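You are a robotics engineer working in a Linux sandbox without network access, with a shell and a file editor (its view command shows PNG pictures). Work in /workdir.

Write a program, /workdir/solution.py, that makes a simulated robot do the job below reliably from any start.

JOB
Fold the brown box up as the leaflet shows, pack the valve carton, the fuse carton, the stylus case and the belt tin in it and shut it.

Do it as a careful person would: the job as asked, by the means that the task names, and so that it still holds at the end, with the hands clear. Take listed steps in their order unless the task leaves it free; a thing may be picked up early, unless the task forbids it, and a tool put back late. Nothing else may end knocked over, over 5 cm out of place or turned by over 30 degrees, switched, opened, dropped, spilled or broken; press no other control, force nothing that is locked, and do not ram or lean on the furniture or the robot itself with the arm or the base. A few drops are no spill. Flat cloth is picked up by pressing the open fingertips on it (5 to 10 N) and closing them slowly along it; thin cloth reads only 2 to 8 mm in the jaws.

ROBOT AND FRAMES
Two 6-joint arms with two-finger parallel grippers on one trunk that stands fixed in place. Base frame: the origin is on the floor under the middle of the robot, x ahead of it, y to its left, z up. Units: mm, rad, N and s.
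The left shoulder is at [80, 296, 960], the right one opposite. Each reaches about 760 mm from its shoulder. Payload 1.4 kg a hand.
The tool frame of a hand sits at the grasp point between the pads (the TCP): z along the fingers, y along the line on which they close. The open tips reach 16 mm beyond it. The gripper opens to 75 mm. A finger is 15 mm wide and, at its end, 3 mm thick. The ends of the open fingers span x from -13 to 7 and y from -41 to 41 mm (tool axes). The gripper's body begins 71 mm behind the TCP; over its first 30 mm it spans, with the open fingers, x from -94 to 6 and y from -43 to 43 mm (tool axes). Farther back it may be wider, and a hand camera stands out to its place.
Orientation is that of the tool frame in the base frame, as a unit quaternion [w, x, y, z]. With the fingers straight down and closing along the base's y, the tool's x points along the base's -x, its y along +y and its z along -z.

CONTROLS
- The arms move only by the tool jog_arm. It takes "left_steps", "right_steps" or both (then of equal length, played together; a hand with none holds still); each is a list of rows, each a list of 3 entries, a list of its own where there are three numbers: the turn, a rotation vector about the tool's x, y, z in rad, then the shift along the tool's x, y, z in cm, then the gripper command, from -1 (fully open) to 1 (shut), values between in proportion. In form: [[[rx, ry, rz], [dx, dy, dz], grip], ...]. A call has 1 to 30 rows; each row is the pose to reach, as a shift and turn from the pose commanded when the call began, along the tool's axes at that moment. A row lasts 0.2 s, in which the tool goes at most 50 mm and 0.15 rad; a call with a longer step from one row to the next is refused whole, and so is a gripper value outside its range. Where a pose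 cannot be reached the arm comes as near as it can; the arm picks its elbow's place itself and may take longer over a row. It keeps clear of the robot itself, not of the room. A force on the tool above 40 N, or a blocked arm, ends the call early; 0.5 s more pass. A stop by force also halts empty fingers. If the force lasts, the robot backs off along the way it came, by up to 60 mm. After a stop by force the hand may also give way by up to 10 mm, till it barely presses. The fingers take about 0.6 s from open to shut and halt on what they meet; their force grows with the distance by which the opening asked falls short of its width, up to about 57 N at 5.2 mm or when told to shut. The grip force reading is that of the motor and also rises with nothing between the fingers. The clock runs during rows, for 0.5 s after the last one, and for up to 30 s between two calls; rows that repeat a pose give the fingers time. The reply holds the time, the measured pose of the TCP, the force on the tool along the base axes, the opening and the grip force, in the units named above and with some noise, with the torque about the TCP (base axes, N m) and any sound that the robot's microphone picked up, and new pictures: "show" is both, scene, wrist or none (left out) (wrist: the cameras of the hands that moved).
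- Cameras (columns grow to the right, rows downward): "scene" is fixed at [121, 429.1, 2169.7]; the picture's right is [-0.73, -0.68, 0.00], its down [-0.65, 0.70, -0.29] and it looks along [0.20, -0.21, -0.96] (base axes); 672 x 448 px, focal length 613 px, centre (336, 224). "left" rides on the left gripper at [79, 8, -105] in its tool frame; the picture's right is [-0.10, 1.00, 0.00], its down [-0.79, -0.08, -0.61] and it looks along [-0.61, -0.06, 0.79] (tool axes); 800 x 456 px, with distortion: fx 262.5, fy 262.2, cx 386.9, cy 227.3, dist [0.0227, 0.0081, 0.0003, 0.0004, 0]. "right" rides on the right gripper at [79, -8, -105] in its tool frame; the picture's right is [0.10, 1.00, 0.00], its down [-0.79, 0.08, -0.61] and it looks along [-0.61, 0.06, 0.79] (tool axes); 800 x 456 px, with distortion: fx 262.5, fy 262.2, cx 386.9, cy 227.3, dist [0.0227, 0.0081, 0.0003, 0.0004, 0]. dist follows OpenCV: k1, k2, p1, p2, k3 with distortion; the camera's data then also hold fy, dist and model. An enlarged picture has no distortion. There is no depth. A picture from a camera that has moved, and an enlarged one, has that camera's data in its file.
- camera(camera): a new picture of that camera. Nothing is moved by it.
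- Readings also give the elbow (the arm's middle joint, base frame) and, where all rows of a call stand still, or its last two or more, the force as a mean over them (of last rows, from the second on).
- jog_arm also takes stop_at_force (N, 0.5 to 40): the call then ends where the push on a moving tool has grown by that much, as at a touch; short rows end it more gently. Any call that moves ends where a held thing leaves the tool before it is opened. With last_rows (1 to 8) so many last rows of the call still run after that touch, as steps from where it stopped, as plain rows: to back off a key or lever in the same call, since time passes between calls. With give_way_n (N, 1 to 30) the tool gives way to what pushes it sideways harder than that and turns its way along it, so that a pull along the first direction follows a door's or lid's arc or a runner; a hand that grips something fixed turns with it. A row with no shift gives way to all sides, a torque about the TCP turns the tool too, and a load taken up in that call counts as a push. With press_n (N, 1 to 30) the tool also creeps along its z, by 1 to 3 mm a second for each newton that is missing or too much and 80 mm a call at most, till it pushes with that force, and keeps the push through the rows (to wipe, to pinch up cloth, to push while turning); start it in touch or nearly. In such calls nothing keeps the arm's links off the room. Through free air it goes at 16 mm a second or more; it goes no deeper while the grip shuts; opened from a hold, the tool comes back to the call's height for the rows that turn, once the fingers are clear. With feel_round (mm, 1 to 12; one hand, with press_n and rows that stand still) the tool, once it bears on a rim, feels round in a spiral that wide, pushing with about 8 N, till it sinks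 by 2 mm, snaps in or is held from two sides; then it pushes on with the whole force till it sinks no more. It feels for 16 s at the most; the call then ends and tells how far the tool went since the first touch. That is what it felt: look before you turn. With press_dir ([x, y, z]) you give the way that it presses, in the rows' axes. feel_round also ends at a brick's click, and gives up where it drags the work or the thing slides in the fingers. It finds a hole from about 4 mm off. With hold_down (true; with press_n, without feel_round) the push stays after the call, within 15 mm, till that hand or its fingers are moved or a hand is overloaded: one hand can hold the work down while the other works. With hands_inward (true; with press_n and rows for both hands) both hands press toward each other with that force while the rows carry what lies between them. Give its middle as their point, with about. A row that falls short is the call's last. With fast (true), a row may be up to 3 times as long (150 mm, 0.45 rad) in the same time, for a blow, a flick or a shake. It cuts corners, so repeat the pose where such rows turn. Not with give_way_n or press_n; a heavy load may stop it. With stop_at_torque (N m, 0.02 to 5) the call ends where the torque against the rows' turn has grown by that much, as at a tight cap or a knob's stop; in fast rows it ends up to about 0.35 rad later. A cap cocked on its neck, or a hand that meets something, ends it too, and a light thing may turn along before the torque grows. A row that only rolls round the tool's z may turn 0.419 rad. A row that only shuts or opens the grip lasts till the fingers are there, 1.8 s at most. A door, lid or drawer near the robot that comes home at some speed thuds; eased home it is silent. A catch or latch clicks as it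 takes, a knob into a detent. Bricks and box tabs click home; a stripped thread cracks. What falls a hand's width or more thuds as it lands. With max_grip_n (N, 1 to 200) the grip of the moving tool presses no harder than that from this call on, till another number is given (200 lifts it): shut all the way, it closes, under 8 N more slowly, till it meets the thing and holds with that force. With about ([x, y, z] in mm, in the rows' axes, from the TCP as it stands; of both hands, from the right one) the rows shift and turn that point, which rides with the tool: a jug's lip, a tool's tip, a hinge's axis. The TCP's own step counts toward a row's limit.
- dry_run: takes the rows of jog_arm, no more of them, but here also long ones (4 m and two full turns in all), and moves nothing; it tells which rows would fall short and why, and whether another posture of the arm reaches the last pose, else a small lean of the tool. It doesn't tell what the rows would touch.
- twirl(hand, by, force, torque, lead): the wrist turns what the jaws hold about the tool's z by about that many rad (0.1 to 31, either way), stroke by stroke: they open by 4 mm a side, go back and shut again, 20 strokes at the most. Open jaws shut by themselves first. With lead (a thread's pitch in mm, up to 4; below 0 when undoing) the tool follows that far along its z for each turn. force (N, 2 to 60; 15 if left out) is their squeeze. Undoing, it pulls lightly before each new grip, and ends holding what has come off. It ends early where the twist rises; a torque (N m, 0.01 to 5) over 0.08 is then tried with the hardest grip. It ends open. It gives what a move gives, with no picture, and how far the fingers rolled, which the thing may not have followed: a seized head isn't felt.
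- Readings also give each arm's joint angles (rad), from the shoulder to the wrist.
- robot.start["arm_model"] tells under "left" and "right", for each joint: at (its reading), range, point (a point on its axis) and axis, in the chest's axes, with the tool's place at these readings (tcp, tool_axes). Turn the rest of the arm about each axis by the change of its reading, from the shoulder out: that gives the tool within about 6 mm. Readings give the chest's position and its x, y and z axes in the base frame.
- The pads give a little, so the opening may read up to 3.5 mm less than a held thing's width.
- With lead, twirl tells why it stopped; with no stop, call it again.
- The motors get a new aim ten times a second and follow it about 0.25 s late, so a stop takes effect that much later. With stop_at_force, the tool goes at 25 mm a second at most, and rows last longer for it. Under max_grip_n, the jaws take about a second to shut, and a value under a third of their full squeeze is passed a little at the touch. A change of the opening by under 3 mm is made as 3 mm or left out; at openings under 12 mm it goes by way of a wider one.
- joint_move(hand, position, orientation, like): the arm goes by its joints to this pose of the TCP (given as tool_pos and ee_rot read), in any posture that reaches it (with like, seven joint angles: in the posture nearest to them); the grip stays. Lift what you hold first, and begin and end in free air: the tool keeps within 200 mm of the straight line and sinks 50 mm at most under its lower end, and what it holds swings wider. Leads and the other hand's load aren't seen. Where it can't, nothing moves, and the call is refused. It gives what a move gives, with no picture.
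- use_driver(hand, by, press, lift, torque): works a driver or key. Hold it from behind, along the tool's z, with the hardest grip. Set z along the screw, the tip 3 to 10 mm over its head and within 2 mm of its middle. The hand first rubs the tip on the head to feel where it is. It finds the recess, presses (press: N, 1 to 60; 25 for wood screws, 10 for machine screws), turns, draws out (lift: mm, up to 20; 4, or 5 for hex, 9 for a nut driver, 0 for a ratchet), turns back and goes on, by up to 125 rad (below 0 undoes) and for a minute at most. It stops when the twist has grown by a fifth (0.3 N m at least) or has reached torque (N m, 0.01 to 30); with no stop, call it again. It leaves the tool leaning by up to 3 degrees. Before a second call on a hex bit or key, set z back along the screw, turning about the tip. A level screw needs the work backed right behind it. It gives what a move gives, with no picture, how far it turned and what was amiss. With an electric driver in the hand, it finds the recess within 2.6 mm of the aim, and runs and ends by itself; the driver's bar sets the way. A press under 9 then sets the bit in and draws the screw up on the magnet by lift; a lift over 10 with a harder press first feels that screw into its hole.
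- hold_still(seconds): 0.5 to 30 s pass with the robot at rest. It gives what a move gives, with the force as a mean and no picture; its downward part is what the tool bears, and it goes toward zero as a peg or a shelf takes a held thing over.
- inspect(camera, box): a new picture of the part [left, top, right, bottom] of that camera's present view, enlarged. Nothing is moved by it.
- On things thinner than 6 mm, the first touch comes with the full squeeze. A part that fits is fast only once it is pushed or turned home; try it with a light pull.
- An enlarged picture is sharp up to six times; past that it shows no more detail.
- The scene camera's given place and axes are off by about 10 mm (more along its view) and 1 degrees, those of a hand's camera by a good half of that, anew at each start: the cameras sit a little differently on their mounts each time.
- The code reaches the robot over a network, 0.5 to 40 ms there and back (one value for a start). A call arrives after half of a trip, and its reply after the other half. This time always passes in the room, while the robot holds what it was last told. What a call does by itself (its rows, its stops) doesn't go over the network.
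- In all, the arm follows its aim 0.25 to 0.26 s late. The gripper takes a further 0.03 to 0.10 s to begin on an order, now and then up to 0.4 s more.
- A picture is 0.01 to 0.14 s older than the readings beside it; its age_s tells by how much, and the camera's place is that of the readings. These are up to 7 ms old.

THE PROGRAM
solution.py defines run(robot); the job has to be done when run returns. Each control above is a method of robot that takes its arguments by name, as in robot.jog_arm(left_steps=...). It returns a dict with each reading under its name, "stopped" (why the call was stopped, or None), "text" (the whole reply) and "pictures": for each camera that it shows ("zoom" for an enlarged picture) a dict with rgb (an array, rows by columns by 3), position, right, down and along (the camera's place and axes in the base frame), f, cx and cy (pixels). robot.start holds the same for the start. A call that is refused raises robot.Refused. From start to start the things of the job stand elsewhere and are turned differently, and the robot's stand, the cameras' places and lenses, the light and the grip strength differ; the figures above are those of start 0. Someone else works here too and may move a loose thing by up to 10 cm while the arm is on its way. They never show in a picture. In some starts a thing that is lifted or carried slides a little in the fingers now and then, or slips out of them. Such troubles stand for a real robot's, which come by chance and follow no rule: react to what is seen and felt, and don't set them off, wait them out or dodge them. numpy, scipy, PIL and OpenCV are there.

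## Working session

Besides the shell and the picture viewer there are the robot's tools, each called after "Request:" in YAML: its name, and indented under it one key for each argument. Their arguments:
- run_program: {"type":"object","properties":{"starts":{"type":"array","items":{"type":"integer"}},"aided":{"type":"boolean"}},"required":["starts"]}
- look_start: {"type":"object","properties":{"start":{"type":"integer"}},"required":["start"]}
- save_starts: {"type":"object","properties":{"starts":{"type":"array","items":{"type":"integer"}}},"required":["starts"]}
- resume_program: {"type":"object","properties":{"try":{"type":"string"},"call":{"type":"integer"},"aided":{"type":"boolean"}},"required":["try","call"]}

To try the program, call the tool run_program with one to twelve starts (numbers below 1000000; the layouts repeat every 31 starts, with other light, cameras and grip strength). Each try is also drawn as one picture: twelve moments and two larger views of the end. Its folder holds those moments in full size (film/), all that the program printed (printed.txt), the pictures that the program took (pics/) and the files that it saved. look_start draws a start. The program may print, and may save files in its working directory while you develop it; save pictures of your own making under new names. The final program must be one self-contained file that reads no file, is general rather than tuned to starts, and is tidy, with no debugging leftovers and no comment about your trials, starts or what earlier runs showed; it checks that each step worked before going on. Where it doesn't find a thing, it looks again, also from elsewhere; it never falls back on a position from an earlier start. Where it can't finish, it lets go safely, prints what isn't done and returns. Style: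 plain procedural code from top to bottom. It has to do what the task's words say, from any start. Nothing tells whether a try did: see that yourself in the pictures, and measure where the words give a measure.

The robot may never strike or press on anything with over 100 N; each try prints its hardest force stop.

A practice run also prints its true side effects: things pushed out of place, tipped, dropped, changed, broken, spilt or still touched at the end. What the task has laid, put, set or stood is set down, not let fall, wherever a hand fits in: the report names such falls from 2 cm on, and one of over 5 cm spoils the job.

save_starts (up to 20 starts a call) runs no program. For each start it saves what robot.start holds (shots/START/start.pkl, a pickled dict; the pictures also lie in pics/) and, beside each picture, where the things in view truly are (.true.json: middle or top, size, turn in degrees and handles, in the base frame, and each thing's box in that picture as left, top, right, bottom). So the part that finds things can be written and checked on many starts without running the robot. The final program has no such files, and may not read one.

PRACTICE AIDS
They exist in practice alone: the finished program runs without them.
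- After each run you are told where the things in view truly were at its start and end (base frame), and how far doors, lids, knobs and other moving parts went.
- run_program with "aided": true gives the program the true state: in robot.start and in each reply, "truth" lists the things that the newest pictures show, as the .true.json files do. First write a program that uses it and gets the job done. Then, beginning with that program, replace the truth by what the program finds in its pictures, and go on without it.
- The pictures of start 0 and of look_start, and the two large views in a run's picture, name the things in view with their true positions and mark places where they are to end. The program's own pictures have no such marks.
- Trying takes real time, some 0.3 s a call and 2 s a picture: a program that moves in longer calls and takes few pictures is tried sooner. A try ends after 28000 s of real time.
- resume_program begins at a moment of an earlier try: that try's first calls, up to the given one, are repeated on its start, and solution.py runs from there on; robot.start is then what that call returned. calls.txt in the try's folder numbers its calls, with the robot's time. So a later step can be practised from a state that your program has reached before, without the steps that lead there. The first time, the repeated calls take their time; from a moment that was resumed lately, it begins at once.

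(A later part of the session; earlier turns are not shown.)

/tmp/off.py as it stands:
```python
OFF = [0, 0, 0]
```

```bash
cd /workdir && ls src bak && cat mk2.sh && diff bak/src_2155/i_shut.py src/i_shut.py; cat src/i_shut.py
```

```text
bak:
solution_2155.py
src_1319
src_1350
src_1530
src_1730
src_1815
src_2045
src_2145
src_2155

src:
a_kin.py
b_move.py
c_box.py
d_survey.py
e_plan.py
f_fold.py
g_things.py
h_pack.py
i_shut.py
z_run.py
#!/bin/bash
cd /workdir; cat src/*.py "$@" > solution.py; python3 -m py_compile solution.py; python3 -m pyflakes solution.py 2>/dev/null | head
15c15
< def behind_lid(wall, lid, reach, force=ZERO, gap=0, **pace):
---
> def behind_lid(wall, lid, reach, force=ZERO, gap=0, lean=35, **pace):
19c19
<     return fingertip(tip + 2.3 * cos(np.clip(total - 65, 0, 90)) * Y, -1, 35, gap,
---
>     return fingertip(tip + 2.3 * cos(np.clip(total - 65, 0, 90)) * Y, -1, lean, gap,
53a54,58
> def check_lid_came_down():
>     if true_pose('left')[2, 3] > S.aim['left'].pose[2, 3] + 9:
>         raise Setback('the lid did not come down')
> 
> 
62c67
<                    astride_lid(58, 0, 0), astride_lid(86, 0, 0)],
---
>                    behind_lid(90, 56, 50, ZERO, 72, 22), astride_lid(58, 0, 0), astride_lid(86, 0, 0)],
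74,76c79,83
<     move('left', [behind_lid(90, b, far, force * rearward(way_), gap)
<                   for b, far, force, way_, gap in ramp(10, (half, 58), (76, 50), (2.6, 4.2), (190 + half, 268), (0, 60))]
<          + [astride_lid(58, 4.2, 0, rows=3)])
---
>     # The rear finger keeps high until it is well behind the lid's crease.
>     spreading = ramp(12, (half, 56), (76, 50), (2.6, 4.2), (190 + half, 260), (0, 72), (35, 22))
>     move('left', [behind_lid(90, b, far, force * rearward(way_), gap, lean) for b, far, force, way_, gap, lean in spreading]
>          + [behind_lid(90, 58, 50, 4.2 * rearward(262), 72, 38, rows=4), astride_lid(58, 4.2, 0, rows=5)])
>     check_lid_came_down()
84a92
>     check_lid_came_down()
# ---------------------------------------------------------------- shutting the lid

LID_X = -10


def rearward(angle):
    return np.array([0, cos(angle), sin(angle)])


def on_lid(wall, lid, reach):
    """The point of the lid's outer face that lies reach from its crease."""
    return [LID_X, 69, HALF_CARD] + 48 * rearward(wall) + reach * rearward(wall + lid) - HALF_CARD * rearward(wall + lid + 90)


def behind_lid(wall, lid, reach, force=ZERO, gap=0, lean=35, **pace):
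    """The left hand's front finger behind the lid."""
    total = wall + lid
    tip = on_lid(wall, lid, reach) if total > 65 else on_lid(wall, lid, 129) - (129 - reach) * rearward(65)
    return fingertip(tip + 2.3 * cos(np.clip(total - 65, 0, 90)) * Y, -1, lean, gap,
                     np.interp(total, [50, 120], [27, 14]), force, **pace)


def astride_lid(lid, down, forward, **pace):
    """The left hand's front finger pressing the lid down, and its rear one holding the back wall up."""
    tip = on_lid(90, lid, 50)
    _, back, up = np.array([LID_X, 71.5, 38]) - tip
    point = fingertip(tip, -1, atan2(-up, back), np.hypot(back, up), 14, [0, -forward, -down], **pace)
    point.at = point.at * (down - forward) / (down + forward + 1e-6)
    return point


def shoehorn(y, z, push=0, down=0, **pace):
    """The right hand's shut fingers, whose rear face bears on the edge of the lid's flap."""
    return fingertip([LID_X, y, z], 1, -24, 0, 0, [0, push, -down], **pace)


def at_flap_edge(angle, push, **pace):
    _, y, z = on_lid(90, 64, 129) + 39.6 * rearward(154 + angle)
    return shoehorn(y - 2, max(57, z - 14), push, 0.22 * push, **pace)


def look_at_lid():
    shut = {'back wall': 88, 'lid': 94, 'lid flap': 88, 'left lid wing': 90, 'right lid wing': 90, 'left back ear': 89,
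            'right back ear': 89}
    ajar = [({'back wall': wall, 'lid': lid, 'lid flap': 62}, {'lid': (lid - 20, lid + 15), 'lid flap': (30, 90)})
            for wall, lid in ((33, 20), (48, 35), (52, 52))]
    look(guesses=[(shut, {})] + ajar)


def lid_is_shut():
    return S.angles['back wall'] > 75 and S.angles['back wall'] + S.angles['lid'] > 165


def check_lid_came_down():
    if true_pose('left')[2, 3] > S.aim['left'].pose[2, 3] + 9:
        raise Setback('the lid did not come down')


def shut_lid():
    """The left hand brings the lid over and presses it down while the right one guides its flap in behind the front wall."""
    if lid_is_shut():
        return True
    wall, lid = S.angles['back wall'], S.angles['lid']
    reach = np.interp(wall + lid, [50, 120], [105, 76])
    first = shift(22 * rearward(max(wall + lid, 90) - 90)) @ behind_lid(wall, lid, reach).pose
    arrange([plan([way(first, 0), way(backed_out(first, 50), 0), behind_lid(62, 24, 90), behind_lid(90, 30, 76),
                   behind_lid(90, 56, 50, ZERO, 72, 22), astride_lid(58, 0, 0), astride_lid(86, 0, 0)],
                  [on_wall_top(LID_X), way(raised(on_wall_top(LID_X).pose, 25), 0),
                   shoehorn(-118, 75), shoehorn(-48, 38), shoehorn(-80, 100)],
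                  [(LID_X, -69), (LID_X, 69)])])
    approach('left', backed_out(first, 50), 0)
    move('left', [way(first, stride=15)])
    T = on_wall_top(LID_X).pose
    travel('right', raised(T, 25), 0, 100)
    move('right', [way(raised(T, 8), rows=2), way(T, rows=3), on_wall_top(LID_X, 4, rows=2), on_wall_top(LID_X, 15, rows=5)])
    half = max(30, min(lid, 55))
    move('left', [behind_lid(a, b, far, force * rearward(max(a + b, 65) + 100))
                  for a, b, far, force in ramp(14, (wall, 90), (lid, half), (reach, 76), (1.5, 2.6))])
    # The rear finger keeps high until it is well behind the lid's crease.
    spreading = ramp(12, (half, 56), (76, 50), (2.6, 4.2), (190 + half, 260), (0, 72), (35, 22))
    move('left', [behind_lid(90, b, far, force * rearward(way_), gap, lean) for b, far, force, way_, gap, lean in spreading]
         + [behind_lid(90, 58, 50, 4.2 * rearward(262), 72, 38, rows=4), astride_lid(58, 4.2, 0, rows=5)])
    check_lid_came_down()
    move('right', [way(T, rows=4), way(raised(T, 7), rows=2), way(shift([0, -55, 14]) @ T, stride=15),
                   way(shift([0, -30, 0]) @ at_flap_edge(46, 0).pose, rows=2),
                   way(shift([0, -16, 0]) @ at_flap_edge(46, 0).pose, rows=2)])
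    tuck = list(zip(range(46, 95, 8), (1, 2, 3, 3.8, 4.4, 4.8, 5.2)))
    play([astride_lid(60, 4.2, 0.7 * push, rows=2) for _, push in tuck],
         [at_flap_edge(angle, push, rows=2) for angle, push in tuck])
    play([astride_lid(64, 5.5, 4, rows=4), astride_lid(70, 9, 4, rows=4)],
         [shoehorn(-49, 56, 5.5, rows=4), shoehorn(-48, 39, 5.5, rows=4)])
    check_lid_came_down()
    play([astride_lid(76, 15, 3, rows=4), astride_lid(82, 19, 1, rows=4)],
         [shoehorn(-50, 39, 4, rows=4), shoehorn(-53, 42, 1, rows=4)])
    play([astride_lid(86, 16, 0, rows=4), astride_lid(90, 12, 3, rows=4)],
         [shoehorn(-62, 58, rows=4), shoehorn(-80, 100, rows=4)])
    move('left', [way(aim('left'), rows=5), way(raised(aim('left'), 90), stride=10)])
    look_at_lid()
    return lid_is_shut()


def press_home():
    """Presses the front wall's tabs and the lid's front home once more, and feels whether the lid lies level."""
    press_wall_top([(LID_X, 2)])
    touch = shoehorn(-40, 48).pose
    move('right', [way(raised(touch, 25)), way(raised(touch, 8), rows=2),
                   shoehorn(-40, 48, down=2, rows=4), way(touch, force=-2 * Z, rows=2)])
    height = true_pose('right')[2, 3] - TABLE
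    move('right', [way(raised(touch, 40))])
    return height < 56
```

```bash
cd /workdir && cp -r src bak/src_2352 && cat dev/mkfail.py && cat dev/x_off.py && cat dev/x_fine.py | head -40 && cat dev/sl.sh && cat src/z_run.py && echo "OFF = [0,-7,0]" > /tmp/off.py && python3 dev/mkfail.py dev/x_fine.py dev/x_off.py /tmp/off.py
```

```text
"""solution.py for resuming the unaided run 120 before the lid, with calibration from run 121"""
import sys,pickle,zlib,base64,glob,os
items=[]
for s,call in (('178610',499),('137797',494)):
    blob=pickle.load(open(f'/workdir/runs/121_start{s}/states.pkl','rb'))[0][15]
    t=[float(l.split()[1]) for l in open(f'/workdir/runs/120_start{s}/calls.txt') if l.split()[0]==str(call)][0]
    items.append((t,call,base64.b64encode(blob)))
open('/workdir/dev/resume.py','w').write(f'''
def begin(robot):
    t, call, blob = min({items!r}, key=lambda i: abs(i[0] - robot.start['time']))
    st, _, D.seen, _ = pickle.loads(zlib.decompress(base64.b64decode(blob)))
    vars(S).update(st); S.robot, S.reading, D.calls, D.first, D.last, D.tries = robot, robot.start, call, 15, 16, 4
    for hand in HANDS: take_over(hand, OPEN); anchor(hand, true_pose(hand))
    see_box(view_of(snapshot('left')), [({{}}, {{}})])
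''')
os.system('/workdir/mk2.sh dev/hooks.py '+' '.join(sys.argv[1:])+' dev/resume.py')
# dev: the box is believed to lie OFF further back in the first pass
_approach2 = approach
def approach(hand, *a):
    _approach2(hand, *a)
    if D.passes == 1 and D.step == 15: S.box = S.box @ shift(OFF)
# dev: all angles after each call of shut_lid, whose long calls are split
_ask2 = ask
def ask(control, **k):
    r = _ask2(control, **k)
    if control == 'jog_arm' and any(f.name == 'shut_lid' for f in traceback.extract_stack()[-7:]):
        log('      A', ' '.join(f"{SHORT[t['name'][10:]]}{t['now']:.1f}" for t in sorted(r.get('truth', []), key=lambda t: t['name']) if t['name'][10:] in SHORT))
    return r
_shut = shut_lid
def shut_lid():
    D.passes = getattr(D, 'passes', 0) + 1
    if D.passes > 3: raise RuntimeError('dev: enough tries')
    return _shut()
_approach = approach
def approach(hand, *a):
    _approach(hand, *a); _ask2('camera', camera='scene')
#!/bin/bash
grep "shut_lid\|LOOK\|PLAN\|!!\|   A \|   X " $(ls -d /workdir/runs/$1*|head -1)/log.txt | sed -E 's/ (valve|fuse|stylus|belt)\[[^]]*\]//g; s/shut_lid<[a-z_]*//; s/shut_lid //; s/-0([] ])/0\1/g; s/ (FW|IW|LF|RF)[-0-9.]*//g; s/ (BW|LID|FL|LB|RB|LS|RS|LW|RW|WT)-?[0-9]+( |$)/ /g;s/ (BW|LID|FL|LB|RB|LS|RS|LW|RW|WT)-?[0-9]+( |$)/ /g' | awk '/^#/{printf "\n%s",$0;next} /^      A/{$1="";printf " |%s",$0;next} {printf "\n%s",$0}' | sed 's/  */ /g' | cut -c1-210
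# ---------------------------------------------------------------- the job

def begin(robot):
    S.robot, S.reading, S.heard, S.adrift, S.carrying = robot, robot.start, '', set(), None
    S.errors = {hand: np.zeros(15) for hand in HANDS}
    S.first_joints = {hand: read_joints(hand) for hand in HANDS}
    S.command, S.joints, S.aim, S.lag = {}, {}, {}, {}
    for hand in HANDS:
        take_over(hand, OPEN)
    S.angles, S.turned, S.farthest = dict(FLAT), set(), 520
    S.places, S.packed, S.failed_grips = {}, {}, []


def put_back():
    """Sets what the right hand holds down where it came from, or else right below where it is."""
    below = raised(S.aim['right'].pose, S.carrying[2, 3] - BOARD - S.aim['right'].pose[2, 3])
    try:
        carry_to(S.carrying, OVER_WALLS + 10)
        set_down(S.carrying)
    except Setback:
        set_down(below)


def get_clear():
    """Lets go of whatever the hands hold or press on, and takes them out of the way."""
    try:
        if S.carrying is not None and opening('right') > 15 and S.aim['right'].pose[2, 3] > S.carrying[2, 3] + 6:
            put_back()
    except Setback as setback:
        print(f'While putting a thing back: {setback}')
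    S.carrying = None
    for hand in ('right', 'left'):
        T, gap = S.aim[hand].pose, min(OPEN, opening(hand) + 22)
        for step in (-T[:3, 2], [0.2, 0, 1], [0.8, 0, 0.5]):
            try:
                path = [way(eased(hand, shift(np.multiply(step, length)) @ T)) for length in (12, 25, 38, 50)]
                move(hand, [way(T, gap, rows=4)] + path, frame=WORLD)
                park(hand)
                break
            except Setback as setback:
                print(f'While getting clear: {setback}')


def look_after_setback(step, *arguments):
    """Looks at the box with an open mind about the panels that the step was moving; things are to be sought anew."""
    S.places.clear()
    if step is roll_front_wall:
        look_at_front_wall()
    elif step in (shut_lid, press_home):
        look_at_lid()
    elif step in (fold_flap, flatten_wing):
        look_at_flap(*arguments, 0, 110)
    elif step is not survey:
        moving = {fold_ears: sorted(S.turned), raise_front_wall: ['front wall'],
                  raise_back_wall: ['back wall', 'lid']}.get(step, [])
        look(doubtful={name: (0, 100) for name in moving})


def attempt(what, step, *arguments):
    """Tries a step until it reports that it is done; after a setback the hands get clear and the box is looked at anew."""
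    shaken, S.unlucky = False, []
    for _ in range(20):
        try:
            if shaken:
                look_after_setback(step, *arguments)
            shaken = False
            if step(*arguments):
                return True
        except Setback as setback:
            print(f'While trying to {what}: {setback}')
            get_clear()
            S.unlucky.append(planar(S.box))
            shaken = True
    return False


def run(robot):
    begin(robot)
    steps = [('find the box and measure the arms', survey),
             ('fold the left side up', fold_flap, 'left side'),
             ('fold the right side up', fold_flap, 'right side'),
             ('fold the ears in', fold_ears),
             ('raise the front wall', raise_front_wall),
             ('roll the front wall over the ears', roll_front_wall),
             ('lock the tabs', lock_tabs),
             ('fold the left wing', flatten_wing, 'left lid wing'),
             ('fold the right wing', flatten_wing, 'right lid wing'),
             ("fold the lid's flap", fold_flap, 'lid flap'),
             ('raise the back wall', raise_back_wall),
             *[(f'pack the {name}', pack, name) for name in THINGS],
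             ('shut the lid', shut_lid),
             ('press the lid and the tabs home', press_home)]
    for index, (what, step, *arguments) in enumerate(steps):
        if not attempt(what, step, *arguments):
            get_clear()
            print('Not done: ' + '; '.join(what for what, *_ in steps[index:]) + '.')
            return
    for hand in HANDS:
        park(hand)
```

Request:
resume_program:
  try: "120_start178610"
  call: 499
  aided: true

```text
start 178610: the program ran to its end; ended at 1339 s after 29 calls; force stops 0; side effects: none; picture: runs/124_start178610/film.png
truly, at the start (base frame, mm): brown box middle [379.0, 262.0, 741.0], turned 21.0 degrees; valve carton middle [489.0, -73.0, 762.0], turned 98.0 degrees; brown box inside top [379.0, 264.0, 743.0], turned 21.0 degrees; fuse carton middle [418.0, -51.0, 762.0], turned 83.0 degrees; stylus case middle [350.0, -88.0, 760.0], turned 104.0 degrees; belt tin middle [274.0, -61.0, 759.0], turned 92.0 degrees; order board middle [374.0, -67.0, 745.0], turned 92.0 degrees; brown box left side middle [267.0, 219.0, 741.0], turned to 0.0 degrees (shut 90.0, open 0.0); brown box left front ear middle [301.0, 130.0, 741.0], turned to -0.0 degrees (shut 90.0, open 0.0); brown box front wall middle [413.0, 175.0, 741.0], turned to -0.0 degrees (shut 90.0, open 0.0); brown box left back ear middle [234.0, 305.0, 741.0], turned to 0.0 degrees (shut 90.0, open 0.0); brown box back wall middle [346.0, 349.0, 741.0], turned to -0.0 degrees (shut 90.0, open 0.0); brown box wall top middle [423.0, 150.0, 741.0], turned to -0.0 degrees (shut 90.0, open 0.0); brown box inner wall middle [433.0, 125.0, 741.0], turned to -0.0 degrees (shut 90.0, open 0.0); brown box right side middle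 [492.0, 306.0, 741.0], turned to 0.0 degrees (shut 90.0, open 0.0); putty tin middle [470.0, -275.0, 757.0], turned -100.0 degrees
truly, at the end (base frame, mm): brown box middle [377.0, 117.0, 741.0], turned -10.0 degrees; brown box inside top [377.0, 118.0, 743.0], turned -10.0 degrees; brown box left back ear middle [319.0, 193.0, 766.0], turned to 89.4 degrees (shut 90.0, open 0.0); brown box back wall middle [388.0, 186.0, 766.0], turned to 87.6 degrees (shut 90.0, open 0.0); putty tin middle [470.0, -275.0, 757.0], turned -100.0 degrees; brown box left lid wing middle [288.0, 137.0, 768.0], turned to 94.4 degrees (shut 90.0, open 0.0); brown box left side middle [281.0, 133.0, 766.0], turned to 89.7 degrees (shut 90.0, open 0.0); brown box lid middle [378.0, 124.0, 786.0], turned to 95.1 degrees (shut 90.0, open 0.0); record brush middle [565.0, -275.0, 759.0], turned -8.0 degrees; wooden case middle [575.0, -440.0, 755.0], turned -90.0 degrees; brown box left front ear middle [299.0, 63.0, 766.0], turned to 89.6 degrees (shut 90.0, open 0.0); brown box wall top middle [366.0, 52.0, 790.0], turned to 89.9 degrees (shut 90.0, open 0.0); brown box lid flap middle [367.0, 60.0, 764.0], turned to 84.5 degrees (shut 90.0, open 0.0); brown box inner wall middle [366.0, 55.0, 766.0], turned to 89.2 degrees (shut 90.0, open 0.0); order board middle [374.0, -67.0, 745.0], turned 92.0 degrees; brown box right side middle [472.0, 101.0, 766.0], turned to 89.7 degrees (shut 90.0, open 0.0)
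truly, parts that move: brown box left side turns from 90 (shut) to 0 (open) degrees: 0 at the start, 0 to 89.7 on the way, 89.7 at the end; brown box left front ear turns from 90 (shut) to 0 (open) degrees: -0 at the start, -0 to 90 on the way, 89.6 at the end; brown box front wall turns from 90 (shut) to 0 (open) degrees: -0 at the start, -0 to 90.5 on the way, 89.4 at the end; brown box left back ear turns from 90 (shut) to 0 (open) degrees: 0 at the start, 0 to 93.7 on the way, 89.4 at the end; brown box back wall turns from 90 (shut) to 0 (open) degrees: -0 at the start, -0 to 90.6 on the way, 87.6 at the end; brown box wall top turns from 90 (shut) to 0 (open) degrees: -0 at the start, -0 to 91.2 on the way, 89.9 at the end; brown box inner wall turns from 90 (shut) to 0 (open) degrees: -0 at the start, -0 to 92.5 on the way, 89.2 at the end; brown box right side turns from 90 (shut) to 0 (open) degrees: 0 at the start, 0 to 89.7 on the way, 89.7 at the end
15:17 16:8 real 125s cpu 47s
```

```bash
cd /workdir && dev/sl.sh 124 | cut -c1-200 | tail -30; echo "OFF = [0,6,0]" > /tmp/off.py && python3 dev/mkfail.py dev/x_fine.py dev/x_off.py /tmp/off.py
```

```text
 PLAN [379 147 -10] margin 26 worth 0 
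#506 L d[-1 -1 -1] F[-1 0 1] g0.0/38 | BW30.7 LB83.3 LW94.6 LS89.0 LID13.9 FL54.3 RB83.3 RW98.0 RS89.1 WT86.6
#507 travel<R d[-1 -1 -2] F[0 0 1] g0.0/36 | BW30.7 LW94.6 LS89.0 LID13.9 FL54.3 RW98.0 RS89.1 WT86.6
#508 R d[-13 -30 -53] F[-2 -4 7] g0.0/36 | BW30.7 LW94.6 LS89.0 LID13.9 FL54.3 RW98.0 WT86.6
#509 L d[-5 -2 -5] F[2 1 1] g0.0/38 brown[377 123 741 -7 0] | BW84.6 LB89.2 LW94.6 LS89.0 LID27.4 FL54.3 RW98.0 WT86.6
#510 L d[-5 3 -4] F[-2 0 3] g58.7/1 | BW90.5 LB90.0 LW94.5 LS89.0 LID43.4 RB90.0 WT86.6
#511 R d[-1 0 0] F[-3 -5 0] g0.0/36 brown[380 130 741 -11 0] | BW90.5 LB90.0 LW94.5 LS89.0 LID50.2 FL54.2 RB90.0 WT86.6
#512 R d[2 7 4] F[-4 -8 1] g0.0/37 L d[-2 1 -2] F[0 4 3] g58.5/0 brown[377 120 741 -10 0] | BW90.5 LB90.0 LW94.5 LS89.0 LID43.8 FL97.2 RB90.0 WT86.6
#513 R d[2 7 8] F[1 -6 2] g0.0/36 L d[-2 2 2] F[0 7 10] g58.5/0 brown[377 118 741 -9 0] | BW90.5 LB90.0 LW94.5 LS89.0 LID47.1 FL128.3 RB90.0 WT86.6
#514 R d[-1 -14 -11] F[3 1 0] g0.0/36 L d[-2 0 1] F[1 3 18] g56.1/2 | BW90.5 LB89.9 LW94.5 LS89.0 LID67.2 FL111.4 RB89.9 WT86.6
#515 R d[-1 -2 -2] F[2 3 -1] g0.0/36 L d[-1 -4 -2] F[1 4 10] g55.6/0 RB94 | BW90.6 LB93.7 LW94.4 LS89.7 LID92.3 FL88.0 RB93.7 WT86.6
#516 L d[0 -2 1] F[0 0 -2] g55.6/0 | BW87.4 LB89.4 LW94.4 LS89.7 LID92.8 FL86.9 RW97.5 WT86.6
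 LOOK [382 118 -9] err [4 0 1]/91 WT80/87 LW89/95 RW90/98
 PLAN [382 118 -9] margin 11 worth 0 
 !! 15:17 16:8 real 125s cpu 47s
```

Request:
resume_program:
  try: "120_start178610"
  call: 499
  aided: true

```text
start 178610: the program ran to its end; ended at 1320 s after 32 calls; force stops 0; side effects: none; picture: runs/125_start178610/film.png
truly, at the start (base frame, mm): brown box middle [379.0, 262.0, 741.0], turned 21.0 degrees; valve carton middle [489.0, -73.0, 762.0], turned 98.0 degrees; brown box inside top [379.0, 264.0, 743.0], turned 21.0 degrees; fuse carton middle [418.0, -51.0, 762.0], turned 83.0 degrees; stylus case middle [350.0, -88.0, 760.0], turned 104.0 degrees; belt tin middle [274.0, -61.0, 759.0], turned 92.0 degrees; order board middle [374.0, -67.0, 745.0], turned 92.0 degrees; brown box left side middle [267.0, 219.0, 741.0], turned to 0.0 degrees (shut 90.0, open 0.0); brown box left front ear middle [301.0, 130.0, 741.0], turned to -0.0 degrees (shut 90.0, open 0.0); brown box front wall middle [413.0, 175.0, 741.0], turned to -0.0 degrees (shut 90.0, open 0.0); brown box left back ear middle [234.0, 305.0, 741.0], turned to 0.0 degrees (shut 90.0, open 0.0); brown box back wall middle [346.0, 349.0, 741.0], turned to -0.0 degrees (shut 90.0, open 0.0); brown box wall top middle [423.0, 150.0, 741.0], turned to -0.0 degrees (shut 90.0, open 0.0); brown box inner wall middle [433.0, 125.0, 741.0], turned to -0.0 degrees (shut 90.0, open 0.0); brown box right side middle [492.0, 306.0, 741.0], turned to 0.0 degrees (shut 90.0, open 0.0); putty tin middle [470.0, -275.0, 757.0], turned -100.0 degrees
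truly, at the end (base frame, mm): brown box middle [372.0, 137.0, 741.0], turned -12.0 degrees; brown box inside top [373.0, 139.0, 743.0], turned -12.0 degrees; brown box back wall middle [388.0, 205.0, 766.0], turned to 87.6 degrees (shut 90.0, open 0.0); brown box left lid wing middle [285.0, 162.0, 768.0], turned to 94.2 degrees (shut 90.0, open 0.0); brown box left side middle [278.0, 158.0, 766.0], turned to 89.7 degrees (shut 90.0, open 0.0); putty tin middle [470.0, -275.0, 757.0], turned -100.0 degrees; brown box lid middle [374.0, 144.0, 786.0], turned to 95.4 degrees (shut 90.0, open 0.0); brown box left front ear middle [292.0, 87.0, 766.0], turned to 89.6 degrees (shut 90.0, open 0.0); brown box wall top middle [358.0, 73.0, 790.0], turned to 86.9 degrees (shut 90.0, open 0.0); record brush middle [565.0, -275.0, 759.0], turned -8.0 degrees; brown box lid flap middle [360.0, 81.0, 763.0], turned to 84.3 degrees (shut 90.0, open 0.0); wooden case middle [575.0, -440.0, 755.0], turned -90.0 degrees; brown box inner wall middle [359.0, 76.0, 766.0], turned to 92.2 degrees (shut 90.0, open 0.0); brown box front wall middle [357.0, 69.0, 766.0], turned to 89.4 degrees (shut 90.0, open 0.0); brown box right side middle [467.0, 116.0, 766.0], turned to 89.7 degrees (shut 90.0, open 0.0); order board middle [374.0, -67.0, 745.0], turned 92.0 degrees
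truly, parts that move: brown box left side turns from 90 (shut) to 0 (open) degrees: 0 at the start, 0 to 89.7 on the way, 89.7 at the end; brown box left front ear turns from 90 (shut) to 0 (open) degrees: -0 at the start, -0 to 90.9 on the way, 89.6 at the end; brown box front wall turns from 90 (shut) to 0 (open) degrees: -0 at the start, -0 to 90.6 on the way, 89.4 at the end; brown box left back ear turns from 90 (shut) to 0 (open) degrees: 0 at the start, 0 to 90 on the way, 89.4 at the end; brown box back wall turns from 90 (shut) to 0 (open) degrees: -0 at the start, -0 to 90.5 on the way, 87.6 at the end; brown box wall top turns from 90 (shut) to 0 (open) degrees: -0 at the start, -0 to 87 on the way, 86.9 at the end; brown box inner wall turns from 90 (shut) to 0 (open) degrees: -0 at the start, -0 to 92.5 on the way, 92.2 at the end; brown box right side turns from 90 (shut) to 0 (open) degrees: 0 at the start, 0 to 89.7 on the way, 89.7 at the end
15:20 16:8 real 92s cpu 9s
```

```bash
cd /workdir && ./mk2.sh && python3 /tmp/unused.py; cp solution.py bak/solution_2358.py; wc -l solution.py; grep -n -i "truth\|pickle\|open(\|debug\|start0" solution.py | head; ls runs | grep -E "_start(285674|73514|74000|65342|935015|608743|830419|794891|957936|209610|168797|318613)$"
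```

```text
unused run
{}
130 0 2255 False
[]
2254 solution.py
```

Request:
run_program:
  starts: [285674,73514,74000,65342,935015,608743,830419,794891,957936,209610,168797,318613]

```text
start 285674: the program ran to its end; ended at 1261 s after 464 calls; force stops 0; side effects: none; picture: runs/126_start285674/film.png
truly, at the start (base frame, mm): brown box middle [482.0, 141.0, 741.0], turned -2.0 degrees; valve carton middle [364.0, -198.0, 762.0], turned -78.0 degrees; brown box inside top [482.0, 143.0, 743.0], turned -2.0 degrees; fuse carton middle [436.0, -216.0, 762.0], turned -93.0 degrees; stylus case middle [502.0, -175.0, 760.0], turned -72.0 degrees; belt tin middle [580.0, -197.0, 759.0], turned -84.0 degrees; brown box left front ear middle [359.0, 50.0, 741.0], turned to -0.0 degrees (shut 90.0, open 0.0); brown box left side middle [362.0, 145.0, 741.0], turned to 0.0 degrees (shut 90.0, open 0.0); order board middle [479.0, -197.0, 745.0], turned -84.0 degrees; brown box left back ear middle [365.0, 238.0, 741.0], turned to 0.0 degrees (shut 90.0, open 0.0); brown box front wall middle [479.0, 48.0, 741.0], turned to -0.0 degrees (shut 90.0, open 0.0); brown box wall top middle [478.0, 21.0, 741.0], turned to -0.0 degrees (shut 90.0, open 0.0); brown box inner wall middle [478.0, -6.0, 741.0], turned to -0.0 degrees (shut 90.0, open 0.0); brown box back wall middle [485.0, 235.0, 741.0], turned to -0.0 degrees (shut 90.0, open 0.0); brown box left lid wing middle [378.0, 329.0, 741.0], turned to 0.0 degrees (shut 90.0, open 0.0); brown box lid middle [488.0, 323.0, 741.0], turned to -0.0 degrees (shut 90.0, open 0.0)
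truly, at the end (base frame, mm): brown box middle [391.0, 35.0, 741.0], turned -10.0 degrees; brown box inside top [391.0, 37.0, 743.0], turned -10.0 degrees; putty tin middle [570.0, -425.0, 757.0], turned -100.0 degrees; brown box left back ear middle [335.0, 112.0, 766.0], turned to 89.4 degrees (shut 90.0, open 0.0); order board middle [479.0, -197.0, 745.0], turned -84.0 degrees; brown box back wall middle [404.0, 104.0, 766.0], turned to 87.6 degrees (shut 90.0, open 0.0); brown box left lid wing middle [303.0, 56.0, 768.0], turned to 94.7 degrees (shut 90.0, open 0.0); brown box left side middle [296.0, 52.0, 766.0], turned to 89.7 degrees (shut 90.0, open 0.0); brown box wall top middle [379.0, -30.0, 789.0], turned to 92.4 degrees (shut 90.0, open 0.0)
truly, parts that move: brown box left front ear turns from 90 (shut) to 0 (open) degrees: -0 at the start, -2.5 to 139.5 on the way, 89.6 at the end; brown box left side turns from 90 (shut) to 0 (open) degrees: 0 at the start, 0 to 136.8 on the way, 89.7 at the end; brown box left back ear turns from 90 (shut) to 0 (open) degrees: 0 at the start, -2.6 to 140 on the way, 89.4 at the end; brown box front wall turns from 90 (shut) to 0 (open) degrees: -0 at the start, -3.8 to 91.3 on the way, 89.4 at the end; brown box wall top turns from 90 (shut) to 0 (open) degrees: -0 at the start, -0 to 97.9 on the way, 92.4 at the end; brown box inner wall turns from 90 (shut) to 0 (open) degrees: -0 at the start, -0 to 106.1 on the way, 86.7 at the end; brown box back wall turns from 90 (shut) to 0 (open) degrees: -0 at the start, -0.8 to 90.6 on the way, 87.6 at the end; brown box left lid wing turns from 90 (shut) to 0 (open) degrees: 0 at the start, 0 to 171.4 on the way, 94.7 at the end

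start 73514: the program ran to its end; ended at 1269 s after 476 calls; force stops 0; side effects: none; picture: runs/126_start73514/film.png
truly, at the start (base frame, mm): brown box middle [435.0, 200.0, 741.0], turned 39.0 degrees; valve carton middle [363.0, -157.0, 762.0], turned -87.0 degrees; brown box inside top [434.0, 201.0, 743.0], turned 39.0 degrees; fuse carton middle [432.0, -186.0, 762.0], turned -102.0 degrees; stylus case middle [503.0, -155.0, 760.0], turned -81.0 degrees; belt tin middle [577.0, -189.0, 759.0], turned -93.0 degrees; brown box left side middle [341.0, 124.0, 741.0], turned to 0.0 degrees (shut 90.0, open 0.0); brown box left back ear middle [283.0, 196.0, 741.0], turned to 0.0 degrees (shut 90.0, open 0.0); brown box left front ear middle [400.0, 50.0, 741.0], turned to -0.0 degrees (shut 90.0, open 0.0); order board middle [477.0, -174.0, 745.0], turned -93.0 degrees; brown box back wall middle [376.0, 273.0, 741.0], turned to -0.0 degrees (shut 90.0, open 0.0); brown box left lid wing middle [233.0, 274.0, 741.0], turned to 0.0 degrees (shut 90.0, open 0.0); brown box front wall middle [493.0, 127.0, 741.0], turned to -0.0 degrees (shut 90.0, open 0.0); brown box wall top middle [510.0, 106.0, 741.0], turned to -0.0 degrees (shut 90.0, open 0.0); brown box inner wall middle [527.0, 85.0, 741.0], turned to -0.0 degrees (shut 90.0, open 0.0); brown box lid middle [321.0, 341.0, 741.0], turned to -0.0 degrees (shut 90.0, open 0.0)
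truly, at the end (base frame, mm): brown box middle [392.0, 100.0, 741.0], turned 3.0 degrees; brown box inside top [392.0, 101.0, 743.0], turned 3.0 degrees; brown box left back ear middle [319.0, 162.0, 766.0], turned to 89.4 degrees (shut 90.0, open 0.0); brown box back wall middle [388.0, 170.0, 766.0], turned to 87.6 degrees (shut 90.0, open 0.0); brown box left lid wing middle [300.0, 100.0, 768.0], turned to 90.9 degrees (shut 90.0, open 0.0); brown box left side middle [295.0, 95.0, 766.0], turned to 89.7 degrees (shut 90.0, open 0.0); brown box lid middle [391.0, 107.0, 786.0], turned to 95.4 degrees (shut 90.0, open 0.0); putty tin middle [570.0, -375.0, 757.0], turned -100.0 degrees; order board middle [477.0, -174.0, 745.0], turned -93.0 degrees; brown box left front ear middle [328.0, 30.0, 766.0], turned to 89.6 degrees (shut 90.0, open 0.0); brown box right side middle [488.0, 105.0, 766.0], turned to 89.7 degrees (shut 90.0, open 0.0); brown box wall top middle [395.0, 34.0, 790.0], turned to 87.6 degrees (shut 90.0, open 0.0)
truly, parts that move: brown box left side turns from 90 (shut) to 0 (open) degrees: 0 at the start, 0 to 136.4 on the way, 89.7 at the end; brown box left back ear turns from 90 (shut) to 0 (open) degrees: 0 at the start, -2.2 to 140.4 on the way, 89.4 at the end; brown box left front ear turns from 90 (shut) to 0 (open) degrees: -0 at the start, -2.2 to 139.3 on the way, 89.6 at the end; brown box back wall turns from 90 (shut) to 0 (open) degrees: -0 at the start, -0.8 to 90.5 on the way, 87.6 at the end; brown box left lid wing turns from 90 (shut) to 0 (open) degrees: 0 at the start, 0 to 165.3 on the way, 90.9 at the end; brown box front wall turns from 90 (shut) to 0 (open) degrees: -0 at the start, -4.9 to 91.3 on the way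, 89.4 at the end; brown box wall top turns from 90 (shut) to 0 (open) degrees: -0 at the start, -0.2 to 97.7 on the way, 87.6 at the end; brown box inner wall turns from 90 (shut) to 0 (open) degrees: -0 at the start, -0 to 106.2 on the way, 91.6 at the end

start 74000: the program ran to its end; ended at 1334 s after 507 calls; force stops 0; side effects: none; picture: runs/126_start74000/film.png
truly, at the start (base frame, mm): brown box middle [390.0, 222.0, 741.0], turned -18.0 degrees; valve carton middle [357.0, -269.0, 762.0], turned 7.0 degrees; brown box inside top [391.0, 223.0, 743.0], turned -18.0 degrees; fuse carton middle [381.0, -198.0, 762.0], turned -8.0 degrees; stylus case middle [345.0, -129.0, 760.0], turned 13.0 degrees; belt tin middle [374.0, -53.0, 759.0], turned 1.0 degrees; order board middle [365.0, -153.0, 745.0], turned 1.0 degrees; brown box inner wall middle [345.0, 81.0, 741.0], turned to -0.0 degrees (shut 90.0, open 0.0); brown box wall top middle [353.0, 107.0, 741.0], turned to -0.0 degrees (shut 90.0, open 0.0); brown box front wall middle [362.0, 133.0, 741.0], turned to -0.0 degrees (shut 90.0, open 0.0); brown box left front ear middle [247.0, 169.0, 741.0], turned to -0.0 degrees (shut 90.0, open 0.0); brown box right front ear middle [476.0, 94.0, 741.0], turned to -0.0 degrees (shut 90.0, open 0.0); brown box left side middle [276.0, 259.0, 741.0], turned to 0.0 degrees (shut 90.0, open 0.0); brown box right side middle [505.0, 185.0, 741.0], turned to 0.0 degrees (shut 90.0, open 0.0); putty tin middle [520.0, -325.0, 757.0], turned -100.0 degrees; brown box back wall middle [419.0, 311.0, 741.0], turned to -0.0 degrees (shut 90.0, open 0.0)
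truly, at the end (base frame, mm): brown box middle [351.0, 162.0, 741.0], turned -3.0 degrees; brown box inside top [352.0, 164.0, 743.0], turned -3.0 degrees; brown box back wall middle [355.0, 232.0, 766.0], turned to 87.6 degrees (shut 90.0, open 0.0); brown box left lid wing middle [261.0, 171.0, 768.0], turned to 92.4 degrees (shut 90.0, open 0.0); brown box left side middle [255.0, 166.0, 766.0], turned to 89.7 degrees (shut 90.0, open 0.0); brown box lid middle [352.0, 169.0, 786.0], turned to 95.4 degrees (shut 90.0, open 0.0); putty tin middle [520.0, -325.0, 757.0], turned -100.0 degrees; order board middle [365.0, -153.0, 745.0], turned 1.0 degrees; brown box left front ear middle [281.0, 99.0, 766.0], turned to 89.6 degrees (shut 90.0, open 0.0); brown box wall top middle [348.0, 96.0, 790.0], turned to 88.6 degrees (shut 90.0, open 0.0); brown box right side middle [448.0, 158.0, 766.0], turned to 89.7 degrees (shut 90.0, open 0.0); brown box lid flap middle [349.0, 104.0, 763.0], turned to 83.8 degrees (shut 90.0, open 0.0); brown box inner wall middle [349.0, 100.0, 766.0], turned to 90.9 degrees (shut 90.0, open 0.0); brown box front wall middle [348.0, 93.0, 766.0], turned to 89.4 degrees (shut 90.0, open 0.0); record brush middle [615.0, -325.0, 759.0], turned -8.0 degrees
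truly, parts that move: brown box inner wall turns from 90 (shut) to 0 (open) degrees: -0 at the start, -0 to 106.3 on the way, 90.9 at the end; brown box wall top turns from 90 (shut) to 0 (open) degrees: -0 at the start, -0.2 to 97.8 on the way, 88.6 at the end; brown box front wall turns from 90 (shut) to 0 (open) degrees: -0 at the start, -5.2 to 90.9 on the way, 89.4 at the end; brown box left front ear turns from 90 (shut) to 0 (open) degrees: -0 at the start, -2.8 to 139 on the way, 89.6 at the end; brown box right front ear turns from 90 (shut) to 0 (open) degrees: -0 at the start, -2.6 to 140.4 on the way, 89.6 at the end; brown box left side turns from 90 (shut) to 0 (open) degrees: 0 at the start, 0 to 137.2 on the way, 89.7 at the end; brown box right side turns from 90 (shut) to 0 (open) degrees: 0 at the start, 0 to 137 on the way, 89.7 at the end; brown box back wall turns from 90 (shut) to 0 (open) degrees: -0 at the start, -0.6 to 90.5 on the way, 87.6 at the end

start 65342: the program ran to its end; ended at 1363 s after 518 calls; force stops 0; side effects: none; picture: runs/126_start65342/film.png
truly, at the start (base frame, mm): brown box middle [397.0, 125.0, 741.0], turned 6.0 degrees; valve carton middle [492.0, -175.0, 762.0], turned 110.0 degrees; brown box inside top [397.0, 127.0, 743.0], turned 6.0 degrees; fuse carton middle [418.0, -168.0, 762.0], turned 95.0 degrees; stylus case middle [359.0, -220.0, 760.0], turned 116.0 degrees; belt tin middle [279.0, -209.0, 759.0], turned 104.0 degrees; order board middle [378.0, -194.0, 745.0], turned 104.0 degrees; putty tin middle [470.0, -375.0, 757.0], turned -100.0 degrees; brown box left side middle [277.0, 113.0, 741.0], turned to 0.0 degrees (shut 90.0, open 0.0); brown box left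 front ear middle [287.0, 18.0, 741.0], turned to -0.0 degrees (shut 90.0, open 0.0); brown box left back ear middle [268.0, 205.0, 741.0], turned to 0.0 degrees (shut 90.0, open 0.0); brown box front wall middle [407.0, 33.0, 741.0], turned to -0.0 degrees (shut 90.0, open 0.0); brown box wall top middle [410.0, 5.0, 741.0], turned to -0.0 degrees (shut 90.0, open 0.0); record brush middle [565.0, -375.0, 759.0], turned -8.0 degrees; brown box inner wall middle [413.0, -21.0, 741.0], turned to -0.0 degrees (shut 90.0, open 0.0); brown box back wall middle [388.0, 218.0, 741.0], turned to -0.0 degrees (shut 90.0, open 0.0)
truly, at the end (base frame, mm): brown box middle [363.0, 168.0, 741.0], turned -6.0 degrees; brown box inside top [363.0, 170.0, 743.0], turned -6.0 degrees; brown box back wall middle [371.0, 238.0, 766.0], turned to 87.6 degrees (shut 90.0, open 0.0); putty tin middle [470.0, -375.0, 757.0], turned -100.0 degrees; brown box left lid wing middle [273.0, 183.0, 768.0], turned to 93.6 degrees (shut 90.0, open 0.0); brown box left side middle [267.0, 178.0, 766.0], turned to 89.7 degrees (shut 90.0, open 0.0); brown box lid middle [364.0, 175.0, 786.0], turned to 95.4 degrees (shut 90.0, open 0.0); order board middle [378.0, -194.0, 745.0], turned 104.0 degrees; brown box left front ear middle [289.0, 110.0, 766.0], turned to 89.6 degrees (shut 90.0, open 0.0); brown box wall top middle [356.0, 102.0, 790.0], turned to 84.5 degrees (shut 90.0, open 0.0); record brush middle [565.0, -375.0, 759.0], turned -8.0 degrees; brown box lid flap middle [357.0, 111.0, 763.0], turned to 84.1 degrees (shut 90.0, open 0.0); brown box inner wall middle [356.0, 106.0, 767.0], turned to 94.7 degrees (shut 90.0, open 0.0); brown box right side middle [459.0, 157.0, 766.0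], turned to 89.7 degrees (shut 90.0, open 0.0); brown box front wall middle [356.0, 99.0, 766.0], turned to 89.4 degrees (shut 90.0, open 0.0); wooden case middle [575.0, -540.0, 755.0], turned -90.0 degrees
truly, parts that move: brown box left side turns from 90 (shut) to 0 (open) degrees: 0 at the start, 0 to 135.9 on the way, 89.7 at the end; brown box left front ear turns from 90 (shut) to 0 (open) degrees: -0 at the start, -1.7 to 139.2 on the way, 89.6 at the end; brown box left back ear turns from 90 (shut) to 0 (open) degrees: 0 at the start, -1.8 to 139.4 on the way, 89.4 at the end; brown box front wall turns from 90 (shut) to 0 (open) degrees: -0 at the start, -5.6 to 91.3 on the way, 89.4 at the end; brown box wall top turns from 90 (shut) to 0 (open) degrees: -0 at the start, -0.2 to 96.4 on the way, 84.5 at the end; brown box inner wall turns from 90 (shut) to 0 (open) degrees: -0 at the start, -0 to 108.6 on the way, 94.7 at the end; brown box back wall turns from 90 (shut) to 0 (open) degrees: -0 at the start, -0.7 to 90.7 on the way, 87.6 at the end; brown box left lid wing turns from 90 (shut) to 0 (open) degrees: 0 at the start, 0 to 169.2 on the way, 93.6 at the end

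start 935015: the program ran to its end; ended at 1707 s after 655 calls; force stops 1, the hardest at 40 N; side effects: none; picture: runs/126_start935015/film.png
truly, at the start (base frame, mm): brown box middle [513.0, 82.0, 741.0], turned 11.0 degrees; valve carton middle [443.0, -376.0, 762.0], turned 5.0 degrees; brown box inside top [513.0, 83.0, 743.0], turned 11.0 degrees; fuse carton middle [470.0, -306.0, 762.0], turned -11.0 degrees; stylus case middle [437.0, -235.0, 760.0], turned 11.0 degrees; belt tin middle [469.0, -161.0, 759.0], turned -2.0 degrees; order board middle [456.0, -261.0, 745.0], turned -2.0 degrees; brown box left side middle [394.0, 59.0, 741.0], turned to 0.0 degrees (shut 90.0, open 0.0); brown box left front ear middle [413.0, -35.0, 741.0], turned to -0.0 degrees (shut 90.0, open 0.0); brown box left back ear middle [377.0, 150.0, 741.0], turned to 0.0 degrees (shut 90.0, open 0.0); brown box inner wall middle [541.0, -63.0, 741.0], turned to -0.0 degrees (shut 90.0, open 0.0); brown box wall top middle [536.0, -37.0, 741.0], turned to -0.0 degrees (shut 90.0, open 0.0); brown box left lid wing middle [370.0, 242.0, 741.0], turned to 0.0 degrees (shut 90.0, open 0.0); brown box front wall middle [531.0, -10.0, 741.0], turned to -0.0 degrees (shut 90.0, open 0.0); brown box back wall middle [495.0, 173.0, 741.0], turned to -0.0 degrees (shut 90.0, open 0.0); brown box lid middle [478.0, 260.0, 741.0], turned to -0.0 degrees (shut 90.0, open 0.0)
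truly, at the end (base frame, mm): brown box middle [466.0, 19.0, 741.0], turned -9.0 degrees; brown box inside top [466.0, 21.0, 743.0], turned -9.0 degrees; order board middle [456.0, -261.0, 745.0], turned -1.0 degrees; brown box left back ear middle [408.0, 95.0, 765.0], turned to 89.4 degrees (shut 90.0, open 0.0); putty tin middle [620.0, -475.0, 757.0], turned -100.0 degrees
truly, parts that move: brown box left side turns from 90 (shut) to 0 (open) degrees: 0 at the start, 0 to 136 on the way, 90.2 at the end; brown box left front ear turns from 90 (shut) to 0 (open) degrees: -0 at the start, -1.8 to 138.9 on the way, 89.6 at the end; brown box left back ear turns from 90 (shut) to 0 (open) degrees: 0 at the start, -1.9 to 139.9 on the way, 89.4 at the end; brown box inner wall turns from 90 (shut) to 0 (open) degrees: -0 at the start, -0 to 104.8 on the way, 91.4 at the end; brown box wall top turns from 90 (shut) to 0 (open) degrees: -0 at the start, -0.1 to 97.1 on the way, 89 at the end; brown box left lid wing turns from 90 (shut) to 0 (open) degrees: 0 at the start, 0 to 169.6 on the way, 91.8 at the end; brown box front wall turns from 90 (shut) to 0 (open) degrees: -0 at the start, -5.5 to 91.3 on the way, 89.5 at the end; brown box back wall turns from 90 (shut) to 0 (open) degrees: -0 at the start, -1.3 to 90.6 on the way, 87.5 at the end
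While trying to fold the right side up: a move ended early: stopped in row 2 (left hand): the force on the tool passed its limit at 40 N (the readings are from after the stop); the commanded pose is now the measured one

start 608743: the program ran to its end; ended at 1387 s after 551 calls; force stops 0; side effects: none; picture: runs/126_start608743/film.png
truly, at the start (base frame, mm): brown box middle [494.0, 203.0, 741.0], turned -13.0 degrees; valve carton middle [421.0, -115.0, 762.0], turned -103.0 degrees; brown box inside top [494.0, 204.0, 743.0], turned -13.0 degrees; fuse carton middle [479.0, -161.0, 762.0], turned -118.0 degrees; stylus case middle [556.0, -151.0, 760.0], turned -97.0 degrees; belt tin middle [617.0, -204.0, 759.0], turned -109.0 degrees; brown box left front ear middle [355.0, 138.0, 741.0], turned to -0.0 degrees (shut 90.0, open 0.0); brown box left side middle [376.0, 230.0, 741.0], turned to 0.0 degrees (shut 90.0, open 0.0); brown box inner wall middle [460.0, 59.0, 741.0], turned to -0.0 degrees (shut 90.0, open 0.0); brown box wall top middle [466.0, 85.0, 741.0], turned to -0.0 degrees (shut 90.0, open 0.0); brown box front wall middle [472.0, 112.0, 741.0], turned to -0.0 degrees (shut 90.0, open 0.0); brown box left back ear middle [397.0, 320.0, 741.0], turned to 0.0 degrees (shut 90.0, open 0.0); brown box right front ear middle [589.0, 83.0, 741.0], turned to -0.0 degrees (shut 90.0, open 0.0); brown box back wall middle [515.0, 294.0, 741.0], turned to -0.0 degrees (shut 90.0, open 0.0); order board middle [526.0, -162.0, 745.0], turned -109.0 degrees; brown box right side middle [611.0, 175.0, 741.0], turned to 0.0 degrees (shut 90.0, open 0.0)
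truly, at the end (base frame, mm): brown box middle [426.0, 79.0, 741.0], turned -11.0 degrees; brown box inside top [426.0, 80.0, 743.0], turned -11.0 degrees; brown box left back ear middle [370.0, 157.0, 766.0], turned to 89.4 degrees (shut 90.0, open 0.0); brown box left lid wing middle [337.0, 101.0, 768.0], turned to 93.6 degrees (shut 90.0, open 0.0); brown box back wall middle [439.0, 147.0, 766.0], turned to 87.6 degrees (shut 90.0, open 0.0); brown box left side middle [331.0, 97.0, 766.0], turned to 89.7 degrees (shut 90.0, open 0.0); brown box lid middle [427.0, 85.0, 786.0], turned to 95.4 degrees (shut 90.0, open 0.0); putty tin middle [620.0, -375.0, 757.0], turned -100.0 degrees; order board middle [526.0, -162.0, 745.0], turned -109.0 degrees
truly, parts that move: brown box left front ear turns from 90 (shut) to 0 (open) degrees: -0 at the start, -2.7 to 139.2 on the way, 89.6 at the end; brown box left side turns from 90 (shut) to 0 (open) degrees: 0 at the start, 0 to 137 on the way, 89.7 at the end; brown box inner wall turns from 90 (shut) to 0 (open) degrees: -0 at the start, -0 to 103.9 on the way, 86.7 at the end; brown box wall top turns from 90 (shut) to 0 (open) degrees: -0 at the start, -0.1 to 97.4 on the way, 92.5 at the end; brown box front wall turns from 90 (shut) to 0 (open) degrees: -0 at the start, -7.2 to 91.3 on the way, 89.4 at the end; brown box left back ear turns from 90 (shut) to 0 (open) degrees: 0 at the start, -2.7 to 140 on the way, 89.4 at the end; brown box right front ear turns from 90 (shut) to 0 (open) degrees: -0 at the start, -1.6 to 137.6 on the way, 89.6 at the end; brown box back wall turns from 90 (shut) to 0 (open) degrees: -0 at the start, -0.8 to 90.5 on the way, 87.6 at the end

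start 830419: the program ran to its end; ended at 1386 s after 528 calls; force stops 0; side effects: none; picture: runs/126_start830419/film.png
truly, at the start (base frame, mm): brown box middle [507.0, 144.0, 741.0], turned -23.0 degrees; valve carton middle [597.0, -176.0, 762.0], turned 85.0 degrees; brown box inside top [508.0, 146.0, 743.0], turned -23.0 degrees; fuse carton middle [533.0, -138.0, 762.0], turned 70.0 degrees; stylus case middle [458.0, -160.0, 760.0], turned 91.0 degrees; belt tin middle [390.0, -116.0, 759.0], turned 79.0 degrees; brown box left front ear middle [359.0, 103.0, 741.0], turned to -0.0 degrees (shut 90.0, open 0.0); brown box left side middle [396.0, 191.0, 741.0], turned to 0.0 degrees (shut 90.0, open 0.0); brown box front wall middle [471.0, 58.0, 741.0], turned to -0.0 degrees (shut 90.0, open 0.0); brown box wall top middle [460.0, 33.0, 741.0], turned to -0.0 degrees (shut 90.0, open 0.0); order board middle [486.0, -145.0, 745.0], turned 79.0 degrees; brown box inner wall middle [450.0, 8.0, 741.0], turned to -0.0 degrees (shut 90.0, open 0.0); brown box left back ear middle [432.0, 276.0, 741.0], turned to 0.0 degrees (shut 90.0, open 0.0); brown box back wall middle [543.0, 230.0, 741.0], turned to -0.0 degrees (shut 90.0, open 0.0); brown box left lid wing middle [477.0, 357.0, 741.0], turned to 0.0 degrees (shut 90.0, open 0.0); brown box right front ear middle [581.0, 10.0, 741.0], turned to -0.0 degrees (shut 90.0, open 0.0)
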